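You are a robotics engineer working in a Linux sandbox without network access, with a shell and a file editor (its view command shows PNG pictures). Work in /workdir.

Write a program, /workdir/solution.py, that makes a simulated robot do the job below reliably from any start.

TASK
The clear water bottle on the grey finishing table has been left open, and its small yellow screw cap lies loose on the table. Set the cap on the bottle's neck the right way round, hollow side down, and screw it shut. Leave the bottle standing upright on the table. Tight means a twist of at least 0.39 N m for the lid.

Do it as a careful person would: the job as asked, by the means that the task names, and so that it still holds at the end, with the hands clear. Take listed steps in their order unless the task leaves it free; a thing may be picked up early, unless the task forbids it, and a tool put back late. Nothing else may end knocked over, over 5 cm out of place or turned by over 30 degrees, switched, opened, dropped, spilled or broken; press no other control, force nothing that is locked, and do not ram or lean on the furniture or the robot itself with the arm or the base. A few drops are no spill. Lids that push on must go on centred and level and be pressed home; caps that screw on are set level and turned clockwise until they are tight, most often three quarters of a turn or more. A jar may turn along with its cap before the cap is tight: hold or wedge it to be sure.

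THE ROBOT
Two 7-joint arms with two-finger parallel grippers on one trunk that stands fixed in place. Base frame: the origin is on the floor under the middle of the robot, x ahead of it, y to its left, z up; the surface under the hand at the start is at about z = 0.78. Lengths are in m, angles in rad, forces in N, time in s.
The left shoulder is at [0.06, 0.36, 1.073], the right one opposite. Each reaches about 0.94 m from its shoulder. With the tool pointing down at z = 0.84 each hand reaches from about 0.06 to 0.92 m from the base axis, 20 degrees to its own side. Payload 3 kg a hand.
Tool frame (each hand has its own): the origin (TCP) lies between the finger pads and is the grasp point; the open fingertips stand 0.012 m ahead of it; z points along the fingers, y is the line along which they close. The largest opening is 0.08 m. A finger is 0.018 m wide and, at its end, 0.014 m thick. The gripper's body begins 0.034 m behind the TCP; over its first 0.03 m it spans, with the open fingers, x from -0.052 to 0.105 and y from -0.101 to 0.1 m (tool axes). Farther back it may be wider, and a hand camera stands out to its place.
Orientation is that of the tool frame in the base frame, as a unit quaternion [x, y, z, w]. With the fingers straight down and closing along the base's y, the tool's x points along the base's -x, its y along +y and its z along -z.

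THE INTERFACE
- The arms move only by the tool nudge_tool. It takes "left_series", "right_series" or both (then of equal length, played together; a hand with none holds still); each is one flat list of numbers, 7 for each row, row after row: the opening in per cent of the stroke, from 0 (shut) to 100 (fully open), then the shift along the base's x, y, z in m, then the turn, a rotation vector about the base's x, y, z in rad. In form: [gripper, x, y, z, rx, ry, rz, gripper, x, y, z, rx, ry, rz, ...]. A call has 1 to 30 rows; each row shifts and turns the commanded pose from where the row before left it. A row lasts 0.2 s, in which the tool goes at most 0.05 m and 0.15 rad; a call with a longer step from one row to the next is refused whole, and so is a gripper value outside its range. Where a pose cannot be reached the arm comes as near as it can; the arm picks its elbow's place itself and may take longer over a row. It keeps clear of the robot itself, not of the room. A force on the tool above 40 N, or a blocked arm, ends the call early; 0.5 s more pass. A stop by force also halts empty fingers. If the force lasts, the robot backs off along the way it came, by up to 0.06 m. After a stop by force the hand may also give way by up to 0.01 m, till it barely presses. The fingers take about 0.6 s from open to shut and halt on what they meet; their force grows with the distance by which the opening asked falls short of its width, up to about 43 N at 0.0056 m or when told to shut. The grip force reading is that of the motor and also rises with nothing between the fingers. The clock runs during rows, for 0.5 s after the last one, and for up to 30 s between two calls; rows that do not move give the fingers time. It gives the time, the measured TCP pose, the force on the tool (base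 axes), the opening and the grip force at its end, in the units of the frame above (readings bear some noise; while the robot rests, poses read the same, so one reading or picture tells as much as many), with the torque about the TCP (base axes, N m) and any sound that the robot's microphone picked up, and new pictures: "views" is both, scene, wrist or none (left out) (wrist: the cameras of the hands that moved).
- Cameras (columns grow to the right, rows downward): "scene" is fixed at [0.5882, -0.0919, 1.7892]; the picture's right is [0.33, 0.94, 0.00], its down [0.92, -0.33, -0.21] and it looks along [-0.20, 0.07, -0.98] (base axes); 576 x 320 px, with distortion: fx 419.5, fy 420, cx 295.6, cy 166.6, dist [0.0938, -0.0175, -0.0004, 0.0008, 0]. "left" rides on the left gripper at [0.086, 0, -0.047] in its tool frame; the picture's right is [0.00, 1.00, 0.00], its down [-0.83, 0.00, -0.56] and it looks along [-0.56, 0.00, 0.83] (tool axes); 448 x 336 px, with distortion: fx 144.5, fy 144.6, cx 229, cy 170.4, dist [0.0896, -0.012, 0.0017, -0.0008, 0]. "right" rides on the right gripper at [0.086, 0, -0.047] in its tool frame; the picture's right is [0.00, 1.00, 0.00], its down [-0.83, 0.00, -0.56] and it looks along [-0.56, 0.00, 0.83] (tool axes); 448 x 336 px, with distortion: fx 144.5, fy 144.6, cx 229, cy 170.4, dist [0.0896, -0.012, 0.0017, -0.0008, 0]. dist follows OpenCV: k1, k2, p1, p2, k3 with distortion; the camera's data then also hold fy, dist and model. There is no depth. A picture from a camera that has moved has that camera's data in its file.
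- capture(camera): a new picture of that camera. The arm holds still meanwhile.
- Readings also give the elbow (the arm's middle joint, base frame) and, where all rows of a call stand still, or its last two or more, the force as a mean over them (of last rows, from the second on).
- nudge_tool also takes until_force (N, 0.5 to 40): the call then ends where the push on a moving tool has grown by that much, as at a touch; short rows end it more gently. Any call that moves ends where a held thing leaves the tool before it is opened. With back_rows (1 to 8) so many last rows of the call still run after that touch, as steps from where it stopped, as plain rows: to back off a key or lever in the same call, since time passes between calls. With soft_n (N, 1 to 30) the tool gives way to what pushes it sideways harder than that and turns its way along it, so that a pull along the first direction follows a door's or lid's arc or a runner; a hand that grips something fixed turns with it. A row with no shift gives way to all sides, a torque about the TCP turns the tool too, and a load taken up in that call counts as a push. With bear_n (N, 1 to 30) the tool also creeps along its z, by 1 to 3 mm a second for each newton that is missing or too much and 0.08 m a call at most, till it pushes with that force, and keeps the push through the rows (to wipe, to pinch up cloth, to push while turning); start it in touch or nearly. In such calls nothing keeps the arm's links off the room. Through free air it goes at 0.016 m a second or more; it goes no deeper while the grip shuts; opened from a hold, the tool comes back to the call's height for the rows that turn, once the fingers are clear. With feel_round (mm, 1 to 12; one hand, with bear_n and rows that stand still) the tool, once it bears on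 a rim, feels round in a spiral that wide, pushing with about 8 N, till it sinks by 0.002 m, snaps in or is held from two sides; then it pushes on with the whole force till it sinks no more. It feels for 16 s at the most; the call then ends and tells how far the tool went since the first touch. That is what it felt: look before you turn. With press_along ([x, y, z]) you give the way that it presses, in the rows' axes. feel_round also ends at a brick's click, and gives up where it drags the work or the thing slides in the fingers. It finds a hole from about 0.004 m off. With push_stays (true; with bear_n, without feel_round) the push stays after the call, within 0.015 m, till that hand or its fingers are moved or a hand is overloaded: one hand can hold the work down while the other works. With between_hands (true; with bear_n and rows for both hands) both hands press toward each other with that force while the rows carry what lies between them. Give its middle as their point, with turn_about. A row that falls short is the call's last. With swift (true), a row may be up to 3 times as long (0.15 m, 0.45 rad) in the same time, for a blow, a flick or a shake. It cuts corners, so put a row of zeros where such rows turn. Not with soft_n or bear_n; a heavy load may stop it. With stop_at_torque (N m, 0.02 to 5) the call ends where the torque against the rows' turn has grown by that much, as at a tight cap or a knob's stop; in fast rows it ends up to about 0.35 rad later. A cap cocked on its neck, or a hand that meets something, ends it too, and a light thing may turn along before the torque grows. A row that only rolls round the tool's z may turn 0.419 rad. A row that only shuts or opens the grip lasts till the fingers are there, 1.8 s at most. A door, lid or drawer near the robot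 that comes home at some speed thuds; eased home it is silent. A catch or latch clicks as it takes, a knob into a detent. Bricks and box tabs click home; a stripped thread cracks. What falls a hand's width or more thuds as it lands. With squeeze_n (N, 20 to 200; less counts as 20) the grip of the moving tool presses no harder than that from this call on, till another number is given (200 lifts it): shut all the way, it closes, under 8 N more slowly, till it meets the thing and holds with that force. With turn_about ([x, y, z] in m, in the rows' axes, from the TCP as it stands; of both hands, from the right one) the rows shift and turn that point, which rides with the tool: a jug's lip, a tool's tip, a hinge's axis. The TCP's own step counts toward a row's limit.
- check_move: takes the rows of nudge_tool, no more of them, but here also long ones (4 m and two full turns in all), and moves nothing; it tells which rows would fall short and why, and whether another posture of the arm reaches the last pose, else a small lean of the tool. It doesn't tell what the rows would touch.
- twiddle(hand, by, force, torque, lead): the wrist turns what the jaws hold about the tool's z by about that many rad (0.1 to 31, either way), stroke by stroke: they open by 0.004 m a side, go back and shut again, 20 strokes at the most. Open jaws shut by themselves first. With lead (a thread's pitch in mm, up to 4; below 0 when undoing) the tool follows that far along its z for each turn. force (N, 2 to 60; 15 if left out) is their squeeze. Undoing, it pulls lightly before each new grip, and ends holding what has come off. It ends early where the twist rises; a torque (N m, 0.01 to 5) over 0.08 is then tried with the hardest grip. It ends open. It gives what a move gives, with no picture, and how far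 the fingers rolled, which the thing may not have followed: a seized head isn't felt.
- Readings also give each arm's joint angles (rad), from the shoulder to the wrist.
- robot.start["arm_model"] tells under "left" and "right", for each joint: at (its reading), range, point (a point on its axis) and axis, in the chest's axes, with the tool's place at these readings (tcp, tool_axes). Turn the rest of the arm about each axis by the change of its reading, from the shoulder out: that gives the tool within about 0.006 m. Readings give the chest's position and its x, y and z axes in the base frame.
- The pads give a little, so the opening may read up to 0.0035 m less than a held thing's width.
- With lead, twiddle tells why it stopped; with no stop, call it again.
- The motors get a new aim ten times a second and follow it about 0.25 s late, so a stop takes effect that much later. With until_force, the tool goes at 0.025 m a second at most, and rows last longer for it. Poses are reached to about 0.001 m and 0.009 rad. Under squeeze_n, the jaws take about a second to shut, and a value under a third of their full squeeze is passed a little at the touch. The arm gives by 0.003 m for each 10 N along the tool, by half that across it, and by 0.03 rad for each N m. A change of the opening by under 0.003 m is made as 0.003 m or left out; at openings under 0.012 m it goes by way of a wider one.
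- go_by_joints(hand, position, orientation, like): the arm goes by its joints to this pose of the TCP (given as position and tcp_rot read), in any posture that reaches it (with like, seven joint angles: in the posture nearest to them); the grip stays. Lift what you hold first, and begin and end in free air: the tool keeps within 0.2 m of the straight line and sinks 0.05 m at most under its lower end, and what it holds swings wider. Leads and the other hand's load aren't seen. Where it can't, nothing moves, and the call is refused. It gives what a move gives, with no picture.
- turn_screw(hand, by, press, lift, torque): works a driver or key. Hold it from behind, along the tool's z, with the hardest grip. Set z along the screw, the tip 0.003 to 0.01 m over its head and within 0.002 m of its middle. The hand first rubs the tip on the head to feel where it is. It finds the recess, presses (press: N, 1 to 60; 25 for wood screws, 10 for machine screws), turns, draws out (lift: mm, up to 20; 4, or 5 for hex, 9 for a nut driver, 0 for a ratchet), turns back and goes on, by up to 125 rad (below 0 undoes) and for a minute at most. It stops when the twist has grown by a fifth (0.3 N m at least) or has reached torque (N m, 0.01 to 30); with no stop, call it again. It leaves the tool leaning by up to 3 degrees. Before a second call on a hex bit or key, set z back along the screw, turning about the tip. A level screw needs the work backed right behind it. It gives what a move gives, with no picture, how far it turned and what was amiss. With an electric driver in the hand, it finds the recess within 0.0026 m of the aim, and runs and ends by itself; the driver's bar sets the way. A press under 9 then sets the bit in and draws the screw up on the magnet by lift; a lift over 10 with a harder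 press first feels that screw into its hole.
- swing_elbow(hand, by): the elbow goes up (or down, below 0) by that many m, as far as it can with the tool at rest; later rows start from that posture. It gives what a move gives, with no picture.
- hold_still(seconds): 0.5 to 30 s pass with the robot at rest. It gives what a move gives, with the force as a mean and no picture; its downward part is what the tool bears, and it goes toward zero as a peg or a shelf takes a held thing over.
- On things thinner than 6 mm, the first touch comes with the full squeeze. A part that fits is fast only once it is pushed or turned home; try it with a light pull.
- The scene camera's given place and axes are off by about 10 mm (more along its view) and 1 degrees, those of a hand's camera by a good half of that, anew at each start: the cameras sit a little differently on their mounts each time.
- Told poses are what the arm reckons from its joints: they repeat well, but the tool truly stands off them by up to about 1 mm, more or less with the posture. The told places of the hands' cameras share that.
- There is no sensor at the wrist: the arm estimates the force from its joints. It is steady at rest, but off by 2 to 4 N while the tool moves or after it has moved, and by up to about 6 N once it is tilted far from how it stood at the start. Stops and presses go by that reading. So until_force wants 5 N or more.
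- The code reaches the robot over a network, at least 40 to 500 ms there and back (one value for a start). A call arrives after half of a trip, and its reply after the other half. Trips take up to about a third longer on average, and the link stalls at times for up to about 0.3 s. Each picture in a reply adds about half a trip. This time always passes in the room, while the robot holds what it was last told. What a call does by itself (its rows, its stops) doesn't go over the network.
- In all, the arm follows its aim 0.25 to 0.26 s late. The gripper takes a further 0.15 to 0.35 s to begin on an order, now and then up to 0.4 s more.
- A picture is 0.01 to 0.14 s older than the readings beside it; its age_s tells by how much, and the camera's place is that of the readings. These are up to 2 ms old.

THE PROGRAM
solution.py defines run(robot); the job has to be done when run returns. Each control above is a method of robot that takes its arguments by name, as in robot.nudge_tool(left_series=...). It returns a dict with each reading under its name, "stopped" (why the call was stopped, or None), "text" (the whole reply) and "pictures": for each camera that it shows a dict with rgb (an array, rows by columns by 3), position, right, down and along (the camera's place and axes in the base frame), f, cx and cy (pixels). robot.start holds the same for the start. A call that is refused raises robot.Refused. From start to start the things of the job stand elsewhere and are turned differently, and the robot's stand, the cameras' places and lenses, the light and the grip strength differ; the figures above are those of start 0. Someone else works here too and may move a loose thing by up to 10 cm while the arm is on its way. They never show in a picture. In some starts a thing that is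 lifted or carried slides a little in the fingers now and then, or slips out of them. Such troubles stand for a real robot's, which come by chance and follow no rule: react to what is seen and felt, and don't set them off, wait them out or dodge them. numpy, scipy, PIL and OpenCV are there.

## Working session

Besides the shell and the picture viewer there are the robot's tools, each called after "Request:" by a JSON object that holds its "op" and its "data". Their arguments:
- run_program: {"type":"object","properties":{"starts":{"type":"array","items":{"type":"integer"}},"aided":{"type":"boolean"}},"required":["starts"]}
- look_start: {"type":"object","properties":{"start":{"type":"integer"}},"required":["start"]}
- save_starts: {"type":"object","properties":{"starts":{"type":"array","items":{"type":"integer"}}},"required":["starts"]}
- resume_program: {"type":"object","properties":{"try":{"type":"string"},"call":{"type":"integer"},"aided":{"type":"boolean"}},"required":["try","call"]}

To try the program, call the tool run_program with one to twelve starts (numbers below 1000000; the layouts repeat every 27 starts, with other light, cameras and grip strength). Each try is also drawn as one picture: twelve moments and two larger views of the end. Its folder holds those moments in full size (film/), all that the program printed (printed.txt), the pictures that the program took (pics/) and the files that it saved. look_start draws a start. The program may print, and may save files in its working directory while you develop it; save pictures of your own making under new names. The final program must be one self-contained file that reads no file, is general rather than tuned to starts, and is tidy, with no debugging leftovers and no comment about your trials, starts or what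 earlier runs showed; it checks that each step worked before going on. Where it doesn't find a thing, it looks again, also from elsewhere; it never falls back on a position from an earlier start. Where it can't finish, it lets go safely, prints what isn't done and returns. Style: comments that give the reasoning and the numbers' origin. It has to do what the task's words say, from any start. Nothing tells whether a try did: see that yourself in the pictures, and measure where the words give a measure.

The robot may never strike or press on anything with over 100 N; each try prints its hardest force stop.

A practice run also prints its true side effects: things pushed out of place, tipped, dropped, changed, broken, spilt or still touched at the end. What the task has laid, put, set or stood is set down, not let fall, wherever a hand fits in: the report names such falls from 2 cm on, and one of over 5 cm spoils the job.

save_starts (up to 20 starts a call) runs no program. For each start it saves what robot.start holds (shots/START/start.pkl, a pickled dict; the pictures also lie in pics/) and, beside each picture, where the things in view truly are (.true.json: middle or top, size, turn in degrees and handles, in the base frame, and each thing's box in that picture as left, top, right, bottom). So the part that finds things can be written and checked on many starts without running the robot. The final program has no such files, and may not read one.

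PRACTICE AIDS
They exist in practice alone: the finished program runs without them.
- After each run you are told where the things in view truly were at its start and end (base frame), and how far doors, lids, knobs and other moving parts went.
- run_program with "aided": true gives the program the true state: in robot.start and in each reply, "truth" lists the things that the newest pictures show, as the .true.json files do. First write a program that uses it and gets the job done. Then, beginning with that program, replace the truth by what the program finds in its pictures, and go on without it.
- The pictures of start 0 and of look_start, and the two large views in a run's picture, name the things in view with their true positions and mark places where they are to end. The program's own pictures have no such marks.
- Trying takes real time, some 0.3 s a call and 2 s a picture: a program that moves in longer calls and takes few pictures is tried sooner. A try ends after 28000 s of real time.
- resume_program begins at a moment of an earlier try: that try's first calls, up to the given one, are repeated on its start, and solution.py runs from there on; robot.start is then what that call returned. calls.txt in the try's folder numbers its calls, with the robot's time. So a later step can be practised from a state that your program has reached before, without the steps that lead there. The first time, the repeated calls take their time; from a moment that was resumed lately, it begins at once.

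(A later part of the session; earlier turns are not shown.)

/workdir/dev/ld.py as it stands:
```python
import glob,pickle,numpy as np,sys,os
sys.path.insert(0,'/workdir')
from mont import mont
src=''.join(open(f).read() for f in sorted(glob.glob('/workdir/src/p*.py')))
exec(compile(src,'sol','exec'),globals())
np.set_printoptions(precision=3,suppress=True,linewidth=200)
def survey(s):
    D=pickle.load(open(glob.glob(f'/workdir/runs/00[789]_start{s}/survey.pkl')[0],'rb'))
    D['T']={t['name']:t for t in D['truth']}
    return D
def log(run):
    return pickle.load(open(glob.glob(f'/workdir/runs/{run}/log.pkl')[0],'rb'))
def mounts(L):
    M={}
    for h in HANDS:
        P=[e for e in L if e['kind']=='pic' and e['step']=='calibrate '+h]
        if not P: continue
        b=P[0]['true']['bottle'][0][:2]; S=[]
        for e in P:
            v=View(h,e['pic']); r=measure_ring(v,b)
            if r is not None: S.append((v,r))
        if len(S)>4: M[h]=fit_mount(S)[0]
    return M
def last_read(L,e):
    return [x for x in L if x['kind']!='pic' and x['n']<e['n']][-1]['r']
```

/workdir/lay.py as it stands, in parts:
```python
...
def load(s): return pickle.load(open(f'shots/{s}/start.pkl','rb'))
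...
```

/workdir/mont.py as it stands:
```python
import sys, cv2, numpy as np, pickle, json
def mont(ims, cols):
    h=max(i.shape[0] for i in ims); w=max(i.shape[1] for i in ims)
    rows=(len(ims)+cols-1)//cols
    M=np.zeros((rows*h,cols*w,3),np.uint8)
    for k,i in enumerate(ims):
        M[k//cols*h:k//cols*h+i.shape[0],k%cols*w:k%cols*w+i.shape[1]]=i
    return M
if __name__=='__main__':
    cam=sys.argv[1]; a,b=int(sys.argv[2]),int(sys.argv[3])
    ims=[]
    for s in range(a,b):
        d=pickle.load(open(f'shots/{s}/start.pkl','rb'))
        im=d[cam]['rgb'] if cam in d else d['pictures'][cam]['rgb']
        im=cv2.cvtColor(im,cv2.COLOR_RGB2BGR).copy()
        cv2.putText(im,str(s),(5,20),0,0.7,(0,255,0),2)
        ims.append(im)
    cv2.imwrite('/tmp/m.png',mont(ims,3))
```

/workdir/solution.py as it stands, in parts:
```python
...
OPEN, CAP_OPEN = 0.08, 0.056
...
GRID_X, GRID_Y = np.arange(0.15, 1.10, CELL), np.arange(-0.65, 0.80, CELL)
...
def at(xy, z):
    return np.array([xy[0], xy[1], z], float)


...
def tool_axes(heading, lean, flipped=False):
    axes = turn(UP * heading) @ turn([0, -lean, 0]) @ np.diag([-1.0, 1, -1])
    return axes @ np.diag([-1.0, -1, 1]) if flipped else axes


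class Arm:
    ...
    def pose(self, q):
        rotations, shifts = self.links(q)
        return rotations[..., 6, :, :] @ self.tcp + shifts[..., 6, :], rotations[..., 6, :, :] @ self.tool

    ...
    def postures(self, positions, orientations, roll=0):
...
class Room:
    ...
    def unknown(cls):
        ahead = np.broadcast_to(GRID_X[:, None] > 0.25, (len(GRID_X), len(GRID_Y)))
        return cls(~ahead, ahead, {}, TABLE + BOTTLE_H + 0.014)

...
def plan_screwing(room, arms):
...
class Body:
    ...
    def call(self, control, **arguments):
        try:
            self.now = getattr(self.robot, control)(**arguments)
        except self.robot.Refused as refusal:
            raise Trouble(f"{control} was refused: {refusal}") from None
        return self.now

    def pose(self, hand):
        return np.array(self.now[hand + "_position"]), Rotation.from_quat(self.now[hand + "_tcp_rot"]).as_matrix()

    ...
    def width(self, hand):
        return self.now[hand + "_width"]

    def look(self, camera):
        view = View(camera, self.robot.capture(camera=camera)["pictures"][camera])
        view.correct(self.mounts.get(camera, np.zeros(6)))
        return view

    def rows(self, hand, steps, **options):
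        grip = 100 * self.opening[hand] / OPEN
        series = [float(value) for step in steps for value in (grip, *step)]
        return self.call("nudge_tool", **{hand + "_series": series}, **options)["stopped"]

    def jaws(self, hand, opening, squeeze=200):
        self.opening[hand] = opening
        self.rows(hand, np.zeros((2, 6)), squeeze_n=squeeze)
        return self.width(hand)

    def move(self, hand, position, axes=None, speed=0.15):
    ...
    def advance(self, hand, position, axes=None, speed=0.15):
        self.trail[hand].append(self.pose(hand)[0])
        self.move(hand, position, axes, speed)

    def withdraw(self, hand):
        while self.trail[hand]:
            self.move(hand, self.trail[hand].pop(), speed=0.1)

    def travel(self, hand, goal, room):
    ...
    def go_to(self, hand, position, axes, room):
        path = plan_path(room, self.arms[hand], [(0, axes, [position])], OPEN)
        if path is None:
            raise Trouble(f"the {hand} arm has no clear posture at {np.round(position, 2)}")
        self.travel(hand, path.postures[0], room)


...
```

```bash
cd /workdir && cat > dev/tl.py <<'E'
from ld import *
run,a,b=sys.argv[1],int(sys.argv[2]),int(sys.argv[3]); h=sys.argv[4]
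for e in log(run)['log']:
    if a<=e['n']<=b:
        if e['kind']=='pic': print(e['n'],'pic',e['cam']); continue
        r=e['r']; T={t['name'][:5]:(t['centre'],t['tilt'],t['yaw']) for t in r.get('truth',[]) if t['name'] in('lid','water bottle')}
        print(e['n'],e['kind'][:5],r['time'],r[h+'_position'],'F',r[h+'_force'],'T',r[h+'_wrist_torque'],'w',r[h+'_width'],r[h+'_grasp_force'],T,(r['stopped'] or '')[:40])
E
cd dev; python tl.py 011_start12 70 76 left; python tl.py 011_start8 63 72 left;  python tl.py 011_start8 79 96 left; python - <<'E'
import pickle
L=pickle.load(open('/workdir/runs/011_start8/log.pkl','rb'))['log']; print(L[-1]['r']['text'][:600])
E
```

```text
70 pic left
71 nudge 123.8 [0.8557, -0.0435, 1.0478] F [1.1, 3.5, -0.1] T [-0.29, 0.12, -0.3] w 0.0802 0.0 {'water': ([0.855, -0.043, 0.909], 0, 91.0), 'lid': ([0.795, 0.31, 0.786], 0, -141.0)} 
72 nudge 125.0 [0.855, -0.0428, 1.0285] F [1.4, 2.6, -0.1] T [-0.09, 0.22, -0.1] w 0.0802 0.0 {'water': ([0.855, -0.043, 0.909], 0, 91.0), 'lid': ([0.795, 0.31, 0.786], 0, -141.0)} 
73 nudge 126.6 [0.8548, -0.0431, 1.0284] F [0.9, 2.0, -0.1] T [-0.08, 0.21, -0.12] w 0.0274 32.8 {'water': ([0.855, -0.043, 0.909], 0, 91.0), 'lid': ([0.795, 0.31, 0.786], 0, -141.0)} 
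74 nudge 127.9 [0.8561, -0.0429, 1.0369] F [1.0, 2.6, 0.0] T [-0.13, 0.09, -0.14] w 0.0262 32.9 {'water': ([0.856, -0.043, 0.909], 0, 91.0), 'lid': ([0.795, 0.31, 0.786], 0, -141.0)} 
75 nudge 131.4 [0.7366, -0.0126, 1.0341] F [2.8, 2.1, -5.7] T [0.05, 0.22, -0.15] w 0.0262 32.5 {'water': ([0.768, -0.027, 0.911], 17, 96.0), 'lid': ([0.795, 0.31, 0.786], 0, -141.0)} 
76 nudge 132.6 [0.7359, -0.0124, 1.034] F [1.7, 2.9, 4.5] T [0.15, 0.18, -0.03] w 0.0258 33.0 {'water': ([0.767, -0.027, 0.911], 17, 96.0), 'lid': ([0.795, 0.31, 0.786], 0, -141.0)} 
63 pic left
64 nudge 93.8 [0.6657, 0.1453, 1.0399] F [0.6, 0.2, -1.6] T [0.01, 0.0, 0.18] w 0.0799 0.0 {'water': ([0.582, 0.002, 0.909], 0, -25.0), 'lid': ([0.845, 0.096, 0.786], 0, -173.0)} 
65 nudge 95.0 [0.666, 0.1461, 1.0203] F [0.9, 0.0, -2.0] T [0.18, -0.2, 0.13] w 0.0799 0.0 {'water': ([0.582, 0.002, 0.909], 0, -25.0), 'lid': ([0.845, 0.096, 0.786], 0, -173.0)} 
66 nudge 97.0 [0.6665, 0.1458, 1.0203] F [-0.6, -0.4, -1.7] T [0.22, -0.17, 0.0] w 0.0465 33.2 {'water': ([0.582, 0.002, 0.909], 0, -25.0), 'lid': ([0.845, 0.096, 0.786], 0, -173.0)} 
67 nudge 98.2 [0.6666, 0.1455, 1.0283] F [1.6, -1.5, -5.4] T [0.32, -0.12, -0.01] w 0.0465 34.2 {'water': ([0.582, 0.002, 0.909], 0, -25.0), 'lid': ([0.845, 0.096, 0.786], 0, -173.0)} 
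68 nudge 104.6 [0.8795, 0.2661, 1.0272] F [1.1, -0.1, -5.7] T [0.07, -0.17, 0.01] w 0.0456 31.0 {'water': ([0.582, 0.002, 0.909], 0, -25.0), 'lid': ([0.845, 0.096, 0.786], 0, -173.0)} 
69 nudge 105.8 [0.8808, 0.2664, 1.0205] F [0.7, -0.3, -5.1] T [0.0, -0.05, 0.03] w 0.0456 31.2 {'water': ([0.582, 0.002, 0.909], 0, -25.0), 'lid': ([0.845, 0.096, 0.786], 0, -173.0)} 
70 nudge 107.2 [0.8802, 0.2656, 1.0209] F [-1.6, 0.1, -2.1] T [0.11, -0.16, -0.05] w 0.0797 0.2 {'water': ([0.582, 0.002, 0.909], 0, -25.0), 'lid': ([0.845, 0.096, 0.786], 0, -173.0)} 
71 nudge 108.6 [0.8797, 0.2663, 1.09] F [-1.5, 0.4, -0.9] T [0.06, -0.33, -0.29] w 0.0797 0.1 {'water': ([0.582, 0.002, 0.909], 0, -25.0), 'lid': ([0.845, 0.096, 0.786], 0, -173.0)} 
72 go_by 110.5 [0.7589, 0.3218, 1.2029] F [1.4, 0.4, -1.8] T [-0.01, -0.02, -0.2] w 0.0797 0.1 {'water': ([0.582, 0.002, 0.909], 0, -25.0)} 
79 pic left
80 nudge 127.3 [0.8439, 0.0973, 0.8153] F [-0.7, -1.2, 0.6] T [0.14, 0.04, 0.13] w 0.0557 0.1 {'water': ([0.582, 0.002, 0.909], 0, -25.0), 'lid': ([0.845, 0.096, 0.786], 0, -173.0)} 
81 nudge 128.7 [0.845, 0.0971, 0.7958] F [1.3, -0.6, -0.9] T [0.25, -0.07, -0.05] w 0.0557 0.2 {'water': ([0.582, 0.002, 0.909], 0, -25.0), 'lid': ([0.845, 0.096, 0.786], 0, -173.0)} 
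82 nudge 130.6 [0.8452, 0.0972, 0.796] F [1.1, 0.3, -1.1] T [0.23, -0.12, -0.15] w 0.0307 29.7 {'water': ([0.582, 0.002, 0.909], 0, -25.0), 'lid': ([0.846, 0.097, 0.787], 0, -173.0)} 
83 pic left
84 nudge 131.8 [0.8438, 0.0973, 0.8146] F [0.4, -0.6, -2.7] T [0.03, 0.09, -0.07] w 0.0307 29.0 {'water': ([0.582, 0.002, 0.909], 0, -25.0), 'lid': ([0.844, 0.097, 0.805], 0, -173.0)} 
85 nudge 133.2 [0.8321, 0.1048, 0.8606] F [-0.8, 1.0, -0.8] T [0.0, 0.0, -0.11] w 0.0307 29.1 {'water': ([0.582, 0.002, 0.909], 0, -25.0), 'lid': ([0.833, 0.104, 0.851], 0, -173.0)} 
86 nudge 138.0 [0.7658, 0.1275, 1.1093] F [-1.2, -2.1, -1.4] T [0.2, -0.3, -0.3] w 0.0307 29.0 {'water': ([0.582, 0.002, 0.909], 0, -25.0), 'lid': ([0.766, 0.127, 1.099], 0, -173.0)} 
87 go_by 139.4 [0.6816, 0.0608, 1.1414] F [0.3, 2.1, 0.6] T [0.16, 0.11, -0.25] w 0.0307 28.1 {'water': ([0.582, 0.002, 0.909], 0, -25.0), 'lid': ([0.682, 0.06, 1.132], 1, 157.0)} 
88 go_by 140.8 [0.5893, 0.011, 1.1706] F [1.2, 1.2, -0.9] T [0.08, 0.04, -0.13] w 0.0307 29.0 {'water': ([0.582, 0.002, 0.909], 0, -25.0), 'lid': ([0.589, 0.01, 1.161], 0, 127.0)} 
89 nudge 142.2 [0.5883, 0.0118, 1.1109] F [1.1, 0.3, 1.2] T [0.26, 0.02, 0.05] w 0.0307 29.4 {'water': ([0.582, 0.002, 0.909], 0, -25.0), 'lid': ([0.588, 0.011, 1.101], 0, 127.0)} 
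90 pic left
91 pic left
92 nudge 143.9 [0.5812, 0.0009, 1.0678] F [-0.5, 0.1, 1.3] T [0.35, 0.01, -0.09] w 0.0307 28.5 {'water': ([0.582, 0.002, 0.909], 0, -25.0), 'lid': ([0.581, 0.0, 1.058], 0, 127.0)} 
93 nudge 144.9 [0.5821, 0.0011, 1.0584] F [1.2, -0.6, -0.6] T [0.34, 0.12, 0.1] w 0.0307 29.5 {'water': ([0.582, 0.002, 0.909], 0, -25.0), 'lid': ([0.582, 0.001, 1.049], 0, 127.0)} 
94 nudge 145.7 [0.5822, 0.0011, 1.0594] F [-0.9, 0.6, 0.2] T [0.18, -0.29, -0.01] w 0.0307 28.7 {'water': ([0.582, 0.002, 0.909], 0, -25.0), 'lid': ([0.582, 0.0, 1.05], 0, 127.0)} 
95 nudge 147.6 [0.5826, 0.001, 1.0542] F [0.1, 0.6, 0.7] T [0.03, -0.14, 0.05] w 0.0307 28.9 {'water': ([0.582, 0.002, 0.909], 0, -25.0), 'lid': ([0.582, 0.0, 1.044], 0, 127.0)} stopped in row 6 (left hand): the force 
96 nudge 164.8 [0.5803, -0.0035, 1.0547] F [-0.4, 1.0, 6.7] T [0.54, -0.18, 0.21] w 0.0307 28.8 {'water': ([0.581, -0.001, 0.909], 1, -25.0), 'lid': ([0.58, -0.004, 1.045], 1, 127.0)} 
time: 164.8
left_position: [0.5803, -0.0035, 1.0547]
left_tcp_rot: [0.878, 0.462, -0.114, 0.058]
left_force: [-0.4, 1.0, 6.7]
left_mean force: [0.05, 0.61, 7.9]
left_wrist_torque: [0.54, -0.18, 0.21]
left_width: 0.0307
left_grasp_force: 28.8
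left_joint angles: [0.216, 0.302, 0.367, 1.742, 0.164, 1.133, -1.676]
left_elbow: [0.2169, 0.2951, 1.3522]
right_position: [0.4208, -0.3792, 1.2503]
right_tcp_rot: [-0.342, 0.94, -0.001, -0.001]
right_force: [0.5, -1.3, -0.5]
right_mean force: [-0.23, -0.73, -0.34]
right_wrist_torque: [-0.09, -0.04, 0.01]
right_width: 0.0799
right_grasp_force: 0.2
right_jo
```

View /workdir/runs/011_start12/film.png

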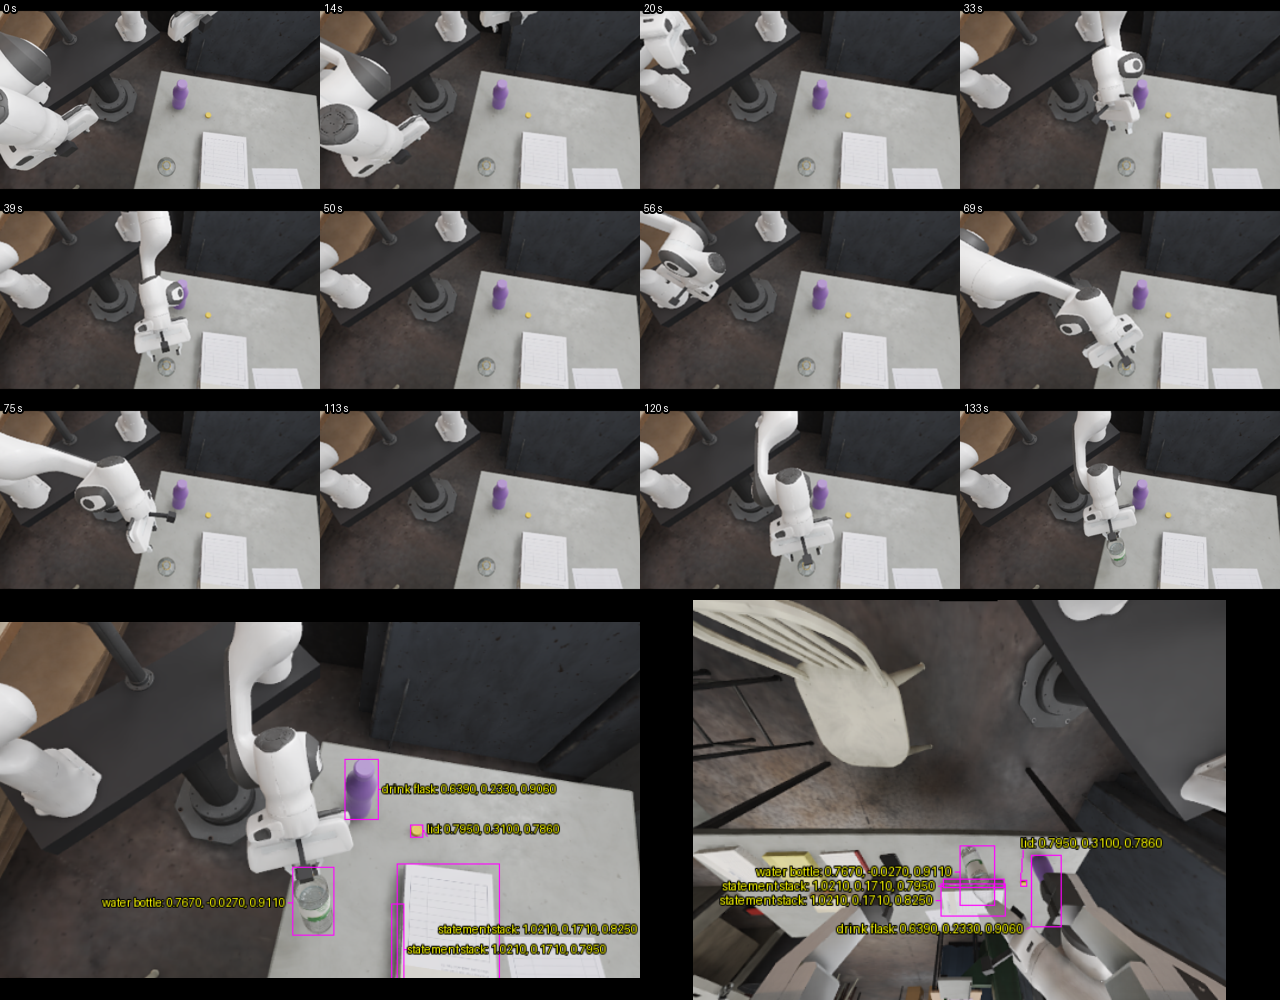

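```bash
cd /workdir/dev && python - <<'E'
from ld import *
for e in log('011_start0')['log']:
    if e['n']>=90 and e['kind']!='pic':
        r=e['r']; T={t['name'][:5]:t['yaw'] for t in r.get('truth',[]) if t['name'] in('lid','water bottle')}
        print(e['n'],e['kind'][:5],r['time'],r['left_position'],'TL',r['left_wrist_torque'][2],'TR',r['right_wrist_torque'][2],'FR',r['right_force'],r['left_grasp_force'],r['right_grasp_force'],T)
E
cat ../runs/005_start0/printed.txt | cut -c1-200 | tail -24
```

```text
90 nudge 121.8 [0.4196, 0.3799, 1.2499] TL -0.25 TR -0.05 FR [-0.2, 1.3, -1.1] 0.0 0.0 {'water': 159.0, 'lid': -64.0}
91 nudge 123.6 [0.4197, 0.3798, 1.2499] TL -0.25 TR -0.05 FR [0.4, 2.0, -0.6] 0.1 24.7 {'water': 159.0, 'lid': -64.0}
92 nudge 124.6 [0.4197, 0.3798, 1.2499] TL -0.25 TR -0.04 FR [0.3, 2.2, -0.7] 0.0 24.8 {'water': 159.0, 'lid': -64.0}
93 go_by 126.3 [0.5643, 0.1684, 1.2655] TL -0.19 TR 0.16 FR [0.6, 3.6, -0.7] 0.1 24.6 {'water': 159.0, 'lid': -64.0}
94 go_by 128.1 [0.5916, -0.0977, 1.1709] TL -0.09 TR -0.05 FR [-1.4, 4.1, -0.7] 0.0 25.1 {'water': 159.0, 'lid': -64.0}
95 nudge 129.5 [0.5919, -0.0972, 1.1114] TL -0.01 TR -0.08 FR [-1.5, 3.9, -0.2] 0.1 24.7 {'water': 159.0, 'lid': -64.0}
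97 nudge 130.8 [0.5934, -0.0982, 1.0658] TL -0.22 TR -0.1 FR [-2.0, 3.3, 0.1] 0.0 24.5 {'water': 159.0, 'lid': -64.0}
98 nudge 132.1 [0.5936, -0.0985, 1.0463] TL -0.13 TR -0.1 FR [-1.8, 3.6, 0.1] 0.0 24.9 {'water': 159.0, 'lid': -64.0}
99 twidd 161.2 [0.5929, -0.0985, 1.044] TL -0.07 TR 0.13 FR [-2.0, 3.1, -1.6] 0.2 24.3 {'water': 158.0, 'lid': 33.0}
100 nudge 163.1 [0.5927, -0.0984, 1.0441] TL 0.02 TR 0.15 FR [-1.1, 4.1, -1.6] 42.5 24.2 {'water': 158.0, 'lid': 33.0}
101 nudge 164.2 [0.5928, -0.0983, 1.0441] TL 0.35 TR -0.11 FR [-1.3, 5.0, -0.5] 43.2 23.9 {'water': 157.0, 'lid': 32.0}
102 nudge 165.4 [0.5929, -0.0981, 1.044] TL 0.68 TR -0.33 FR [-1.4, 5.3, 0.1] 42.7 24.1 {'water': 157.0, 'lid': 31.0}
103 nudge 166.6 [0.5929, -0.0981, 1.0439] TL 0.75 TR -0.32 FR [-1.0, 5.6, 0.4] 42.2 24.6 {'water': 157.0, 'lid': 30.0}
104 nudge 167.8 [0.5929, -0.0981, 1.0439] TL 0.52 TR -0.31 FR [0.7, 3.9, 0.7] 42.1 22.8 {'water': 155.0, 'lid': 29.0}
105 nudge 169.5 [0.5927, -0.0981, 1.0439] TL 0.49 TR -0.26 FR [0.6, 4.1, 1.0] 42.9 23.7 {'water': 154.0, 'lid': 27.0}
106 nudge 170.6 [0.5926, -0.098, 1.0438] TL 0.51 TR -0.36 FR [-0.2, 4.1, 1.4] 42.9 24.1 {'water': 154.0, 'lid': 26.0}
107 nudge 171.8 [0.5928, -0.098, 1.0439] TL 0.64 TR -0.42 FR [0.3, 4.0, 1.0] 42.9 23.9 {'water': 154.0, 'lid': 25.0}
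108 nudge 172.9 [0.5927, -0.098, 1.0439] TL 0.62 TR -0.41 FR [0.6, 3.9, 1.1] 42.8 23.1 {'water': 153.0, 'lid': 24.0}
109 nudge 174.1 [0.5926, -0.098, 1.0438] TL 0.7 TR -0.41 FR [0.5, 4.3, 0.8] 43.3 23.8 {'water': 153.0, 'lid': 23.0}
110 nudge 175.2 [0.5926, -0.098, 1.0439] TL 0.57 TR -0.38 FR [0.7, 4.1, 1.0] 43.0 23.3 {'water': 153.0, 'lid': 22.0}
111 nudge 176.4 [0.5927, -0.098, 1.0438] TL 0.58 TR -0.39 FR [0.7, 3.8, 0.8] 43.3 23.1 {'water': 153.0, 'lid': 20.0}
112 nudge 177.6 [0.5928, -0.0981, 1.0438] TL 0.39 TR -0.4 FR [-0.1, 4.5, 0.5] 43.7 23.5 {'water': 152.0, 'lid': 19.0}
113 nudge 179.2 [0.593, -0.0981, 1.0438] TL 0.52 TR -0.4 FR [0.2, 3.7, 1.4] 42.7 24.7 {'water': 151.0, 'lid': 18.0}
114 nudge 180.4 [0.5924, -0.0979, 1.0437] TL 0.68 TR -0.68 FR [-1.8, 4.2, 2.3] 42.9 24.3 {'water': 151.0, 'lid': 17.0}
115 nudge 181.7 [0.5936, -0.0981, 1.0439] TL -0.04 TR 0.26 FR [2.1, 5.1, 0.7] 0.1 24.6 {'water': 152.0, 'lid': 19.0}
116 nudge 182.7 [0.5923, -0.098, 1.0664] TL 0.02 TR 0.26 FR [2.1, 5.2, 0.8] 0.0 25.1 {'water': 152.0, 'lid': 19.0}
117 nudge 184.1 [0.5926, -0.0977, 1.1109] TL -0.14 TR 0.25 FR [2.1, 5.2, 0.6] 0.1 24.8 {'water': 152.0, 'lid': 19.0}
118 nudge 185.6 [0.5915, -0.0976, 1.171] TL -0.23 TR 0.24 FR [2.1, 5.3, 0.7] 0.0 24.3 {'water': 152.0, 'lid': 19.0}
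119 go_by 187.4 [0.5614, 0.1605, 1.2616] TL -0.08 TR 0.13 FR [1.6, 3.0, 0.3] 0.0 24.9 {'water': 152.0, 'lid': 19.0}
120 go_by 189.2 [0.4196, 0.3802, 1.2495] TL -0.03 TR -0.08 FR [-0.7, 3.5, 0.1] 0.1 24.8 {'water': 152.0, 'lid': 19.0}
121 nudge 190.5 [0.4204, 0.3803, 1.2499] TL -0.1 TR -0.06 FR [-1.4, 4.5, -0.3] 0.0 0.1 {'water': 152.0, 'lid': 19.0}
122 nudge 192.3 [0.4203, 0.3804, 1.25] TL -0.07 TR -0.03 FR [-1.5, 4.6, 0.3] 0.1 0.1 {'water': 152.0, 'lid': 19.0}
123 nudge 196.4 [0.4203, 0.3804, 1.25] TL -0.1 TR -0.09 FR [0.2, 1.2, -0.9] 0.1 0.1 {'water': 152.0, 'lid': 19.0}
124 go_by 198.0 [0.4204, 0.3804, 1.2499] TL 0.04 TR 0.08 FR [-0.5, 3.1, -0.7] 0.1 0.1 {'water': 152.0, 'lid': 19.0}
125 go_by 199.8 [0.4204, 0.3802, 1.2499] TL 0.07 TR -0.08 FR [0.6, 1.9, 0.3] 0.1 0.0 {'water': 152.0, 'lid': 19.0}
126 go_by 201.7 [0.4204, 0.3803, 1.2499] TL -0.13 TR -0.06 FR [-0.1, 2.6, 0.8] 0.0 0.0 {'water': 152.0, 'lid': 19.0}
re yaw -34.1 z 1.0444 q7 0.188 F [1.6, -0.4, -0.9] T -0.08 TR -0.48 w 0.0304 43.5 20.0 None [] [(0.909, 159.0), (1.036, 95.0)]
t yaw -91.6 z 1.0439 q7 -0.775 F [-1.3, 0.8, -0.2] T -0.25 TR -0.55 w 0.0304 42.7 20.6 None [] [(0.909, 159.0), (1.035, 37.0)]
s yaw -95.3 z 1.0438 q7 -0.836 F [-0.4, 0.9, -0.5] T 0.01 TR -0.53 w 0.0304 43.7 19.6 None [] [(0.909, 159.0), (1.035, 34.0)]
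s yaw -99.4 z 1.0438 q7 -0.904 F [0.2, 0.9, 0.3] T 0.06 TR -0.51 w 0.0304 43.1 20.3 None [] [(0.909, 159.0), (1.035, 30.0)]
s yaw -103.4 z 1.0438 q7 -0.97 F [1.8, 1.2, -1.7] T -0.07 TR -0.59 w 0.0304 43.0 20.3 None [] [(0.909, 159.0), (1.035, 26.0)]
s yaw -107.2 z 1.0437 q7 -1.035 F [1.5, -0.9, -0.2] T -0.14 TR -0.64 w 0.0304 43.2 20.2 None [] [(0.909, 159.0), (1.035, 22.0)]
s yaw -111.1 z 1.0437 q7 -1.1 F [0.6, -1.4, -0.1] T 0.14 TR -0.79 w 0.0304 43.2 20.1 None [] [(0.909, 159.0), (1.035, 18.0)]
s yaw -114.9 z 1.0436 q7 -1.164 F [0.5, -0.4, 0.3] T 0.26 TR -0.91 w 0.0304 42.9 20.4 None [] [(0.909, 159.0), (1.035, 14.0)]
s yaw -118.7 z 1.0436 q7 -1.225 F [1.6, -1.0, 0.5] T 0.22 TR -1.02 w 0.0304 43.1 20.0 None [] [(0.909, 158.0), (1.035, 10.0)]
s yaw -122.8 z 1.0436 q7 -1.292 F [0.4, -0.3, -0.4] T 0.24 TR -1.05 w 0.0304 42.8 20.5 None [] [(0.909, 158.0), (1.035, 6.0)]
s yaw -126.6 z 1.0435 q7 -1.358 F [2.1, 0.7, -0.9] T 0.48 TR -1.18 w 0.0304 43.1 20.1 None [] [(0.909, 158.0), (1.035, 3.0)]
s yaw -130.3 z 1.0435 q7 -1.419 F [-0.2, 0.3, -0.3] T 0.53 TR -1.19 w 0.0304 42.8 20.4 None [] [(0.909, 158.0), (1.035, -1.0)]
s yaw -134.6 z 1.0434 q7 -1.492 F [-0.3, -1.1, -0.7] T 0.61 TR -1.15 w 0.0304 42.6 20.6 None [] [(0.909, 158.0), (1.035, -5.0)]
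s yaw -138.4 z 1.0434 q7 -1.552 F [1.6, -1.6, -0.4] T 0.68 TR -1.34 w 0.0304 42.5 20.4 None [] [(0.909, 155.0), (1.035, -8.0)]
s yaw -142.2 z 1.0437 q7 -1.618 F [3.4, -0.7, -1.0] T 0.63 TR -1.35 w 0.0304 42.8 20.0 None [] [(0.909, 154.0), (1.035, -10.0)]
s yaw -146.6 z 1.0436 q7 -1.689 F [3.2, 0.7, 0.0] T 0.43 TR -1.19 w 0.0304 43.1 16.7 None [] [(0.909, 150.0), (1.035, -13.0)]
s yaw -150.6 z 1.0435 q7 -1.751 F [3.3, 2.7, -1.4] T 0.43 TR -1.3 w 0.0304 43.0 18.3 None [] [(0.909, 147.0), (1.035, -16.0)]
s yaw -154.7 z 1.0438 q7 -1.82 F [1.0, 0.5, -0.9] T 0.5 TR -1.19 w 0.0304 43.0 20.3 None [] [(0.909, 143.0), (1.035, -20.0)]
s yaw -158.2 z 1.0436 q7 -1.881 F [2.3, -2.3, -0.4] T 0.83 TR -1.48 w 0.0306 43.2 20.6 None [] [(0.909, 142.0), (1.035, -21.0)]
s yaw -162.5 z 1.0435 q7 -1.953 F [4.0, -1.6, -0.9] T 0.65 TR -1.43 w 0.0308 42.8 20.2 None [] [(0.909, 142.0), (1.035, -21.0)]
s yaw -166.9 z 1.0434 q7 -2.025 F [1.8, -2.1, -0.1] T 0.43 TR -1.05 w 0.0306 43.2 20.2 None [] [(0.909, 142.0), (1.035, -21.0)]
s yaw -171.1 z 1.0435 q7 -2.093 F [1.7, -2.2, -0.8] T 0.42 TR -1.15 w 0.0304 42.5 20.4 None [] [(0.909, 143.0), (1.035, -20.0)]
s yaw -174.5 z 1.0435 q7 -2.15 F [2.1, -2.1, -1.3] T 0.67 TR -1.48 w 0.0304 42.5 20.1 None [] [(0.909, 142.0), (1.035, -21.0)]
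s yaw -178.1 z 1.0435 q7 -2.208 F [2.3, -2.3, 0.1] T 0.73 TR -1.62 w 0.0304 42.7 20.6 None [] [(0.909, 142.0), (1.035, -22.0)]
```

```bash
cd /workdir
cat > dev/e6.py <<'E'

def run(robot):
    np.set_printoptions(precision=4,suppress=True)
    b=Body(robot); room=Room.unknown(); xy=np.array([.5925,-.098]); h='left'
    def T(): return [(t['centre'],t['tilt'],t['yaw']) for t in b.now.get('truth',[]) if t['name']=='water bottle']
    b.go_to('right',np.array([.42,-.38,1.25]),tool_axes(.7,0),room)
    ax=tool_axes(-.7,0); b.go_to(h,at(xy,1.13),ax,room); b.move(h,at(xy,1.07),ax); b.look(h)
    for z in np.arange(1.046,1.011,-.003):
        b.move(h,at(xy,z),ax,speed=.04); w=b.jaws(h,0,20); print('tip %.4f w %.4f'%(b.pose(h)[0][2]-.012,w),b.now[h+'_force']); b.jaws(h,.06)
    for lean,z in ((0,1.031),(.7,1.034),(.7,1.028)):
        ax=tool_axes(-.7,lean,lean>0)
        b.move(h,at(xy,1.09)); b.go_to(h,at(xy,1.13),ax,room); b.move(h,at(xy,1.07),ax); b.move(h,at(xy,z),ax,speed=.05)
        print(lean,z,'w',b.jaws(h,0),b.now[h+'_grasp_force'],b.now[h+'_force']); b.look(h)
        b.move(h,at(xy,z+.018),speed=.03); print(' up',b.pose(h)[0],b.width(h),b.now[h+'_force'],T()); b.look(h)
        b.move(h,at(xy+[-.06,0],z+.018),speed=.05); print(' go',b.pose(h)[0],b.width(h),b.now[h+'_force'],T())
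        b.move(h,at(xy,z+.018),speed=.05); print(' go',b.pose(h)[0],b.width(h),b.now[h+'_force'],T())
        b.rows(h,[[0,0,-.003,0,0,0]]*8,until_force=7); print(' dn',b.pose(h)[0],b.now[h+'_force'],T()); b.jaws(h,.07)
    b.move(h,at(xy,1.12)); b.go_to(h,np.array([.42,.38,1.25]),tool_axes(-.7,0),room)
    room=Room(np.ones((len(GRID_X),len(GRID_Y)),bool),np.ones((len(GRID_X),len(GRID_Y)),bool),dict(bottle=xy,flask=np.array([.317,-.127])))
    hold=plan_screwing(room,b.arms).paths['hold']; h=hold.hand
    b.travel(h,hold.postures[-1],room); b.advance(h,hold.places[1],hold.axes); b.look(h); b.advance(h,hold.places[0],hold.axes,speed=.05)
    for sq in (20,30,200): print(sq,b.jaws(h,0,sq),b.now[h+'_grasp_force'],T())
    b.call('hold_still',seconds=5); print(b.now['text'][:900]); b.jaws(h,OPEN); b.withdraw(h)
E
cat src/p[0-4]*.py dev/e6.py > solution.py
```

```text
(no output)
```

Request:
{"op": "run_program", "data": {"starts": [0], "aided": true}}

```text
start 0: the program ran to its end; ended at 167 s after 99 calls; force stops 0; side effects: none; picture: runs/012_start0/film.png
truly, at the start (base frame, m): water bottle middle [0.592, -0.098, 0.909], turned 159.0 degrees; drink flask middle [0.317, -0.127, 0.906], turned -94.0 degrees; statement stack middle [0.698, 0.107, 0.825], turned -90.0 degrees
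truly, at the end (base frame, m): water bottle middle [0.594, -0.098, 0.909], turned 155.0 degrees; statement stack middle [0.698, 0.107, 0.825], turned -90.0 degrees; drink flask middle [0.317, -0.127, 0.906], turned -94.0 degrees
1, 0.1, 0.2]
tip 1.0254 w 0.0256 [0.2, 0.1, 1.0]
tip 1.0215 w 0.0260 [-0.3, -0.6, 0.6]
tip 1.0192 w 0.0264 [-1.2, 1.2, 1.8]
tip 1.0157 w 0.0270 [0.9, 0.3, 0.0]
tip 1.0132 w 0.0274 [2.0, -0.8, 0.1]
tip 1.0105 w 0.0278 [0.5, 0.7, -0.9]
tip 1.0072 w 0.0304 [0.5, 0.3, -0.5]
tip 1.0054 w 0.0316 [1.3, 1.4, 2.1]
tip 0.9983 w 0.0374 [0.4, 1.4, -0.1]
0 1.031 w 0.0258 43.2 [0.0, 0.6, -1.2]
 up [ 0.5926 -0.0983  1.0489] 0.0258 [0.0, 0.1, -7.1] [([0.593, -0.099, 0.927], 0, 155.0)]
 go [ 0.5325 -0.0991  1.0487] 0.0258 [0.1, 1.4, -8.3] [([0.533, -0.099, 0.927], 0, 155.0)]
 go [ 0.5925 -0.0977  1.0487] 0.0258 [-0.8, -0.6, -7.8] [([0.593, -0.098, 0.927], 0, 155.0)]
 dn [ 0.5929 -0.0974  1.0312] [2.1, 0.8, -5.3] [([0.593, -0.098, 0.909], 0, 155.0)]
0.7 1.034 w 0.0256 43.0 [0.3, 4.2, 0.2]
 up [ 0.5926 -0.0981  1.0518] 0.0256 [0.2, 4.5, -9.1] [([0.594, -0.099, 0.927], 0, 155.0)]
 go [ 0.5319 -0.0985  1.0515] 0.0256 [0.4, 4.4, -8.1] [([0.533, -0.099, 0.927], 0, 155.0)]
 go [ 0.5928 -0.0972  1.0518] 0.0256 [-1.1, 3.2, -8.1] [([0.594, -0.098, 0.927], 0, 155.0)]
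 dn [ 0.5924 -0.0973  1.034 ] [-1.3, 3.7, -5.6] [([0.593, -0.098, 0.909], 0, 155.0)]
0.7 1.028 w 0.0264 42.2 [1.7, 4.1, -0.7]
 up [ 0.5926 -0.0978  1.0452] 0.0264 [2.0, 2.8, -10.0] [([0.594, -0.098, 0.927], 0, 155.0)]
 go [ 0.5328 -0.0978  1.0469] 0.0264 [-1.3, 3.2, -9.1] [([0.534, -0.098, 0.928], 0, 155.0)]
 go [ 0.5925 -0.0977  1.0455] 0.0264 [-0.3, 2.1, -8.8] [([0.593, -0.098, 0.927], 0, 155.0)]
 dn [ 0.5918 -0.0979  1.0278] [0.2, 1.7, -5.8] [([0.593, -0.098, 0.909], 0, 155.0)]
20 0.0716 19.8 [([0.593, -0.099, 0.909], 0, 155.0)]
30 0.0712 24.9 [([0.593, -0.099, 0.909], 0, 155.0)]
200 0.0704 39.5 [([0.593, -0.099, 0.909], 0, 155.0)]
time: 159.4
left_position: [0.4202, 0.38, 1.2499]
left_tcp_rot: [0.343, 0.939, 0.001, -0.002]
left_force: [0.7, 1.4, -0.9]
left_mean force: [0.97, 1.37, -0.89]
left_wrist_torque: [0.01, -0.02, -0.07]
left_width: 0.0698
left_grasp_force: 0.1
left_joint angles: [0.248, -0.623, -0.211, 2.187, -0.124, 1.569, -0.623]
left_elbow: [-0.0508, 0.4058, 1.3768]
right_position: [0.5978, -0.1035, 0.9408]
right_tcp_rot: [0.655, -0.266, -0.655, -0.265]
right_force: [0.8, 4.5, 0.5]
right_mean force: [0.63, 4.49, 0.53]
right_wrist_torque: [0.27, 0.06, 0.07]
right_width: 0.0704
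right_grasp_force: 39.5
right_joint angles: [-0.192, 0.99, 0.435, 1.365, 0.815, 1.904, -2.3]
right_elbow: [0.366, -0.3841, 1.1843]
chest position: [0.0001, 0.0001, 1.073]
chest axes: [[1.0, 0.0, 0.0], [0.0, 1.0, 0.0], [0.0, 0.0, 1.0]]
```

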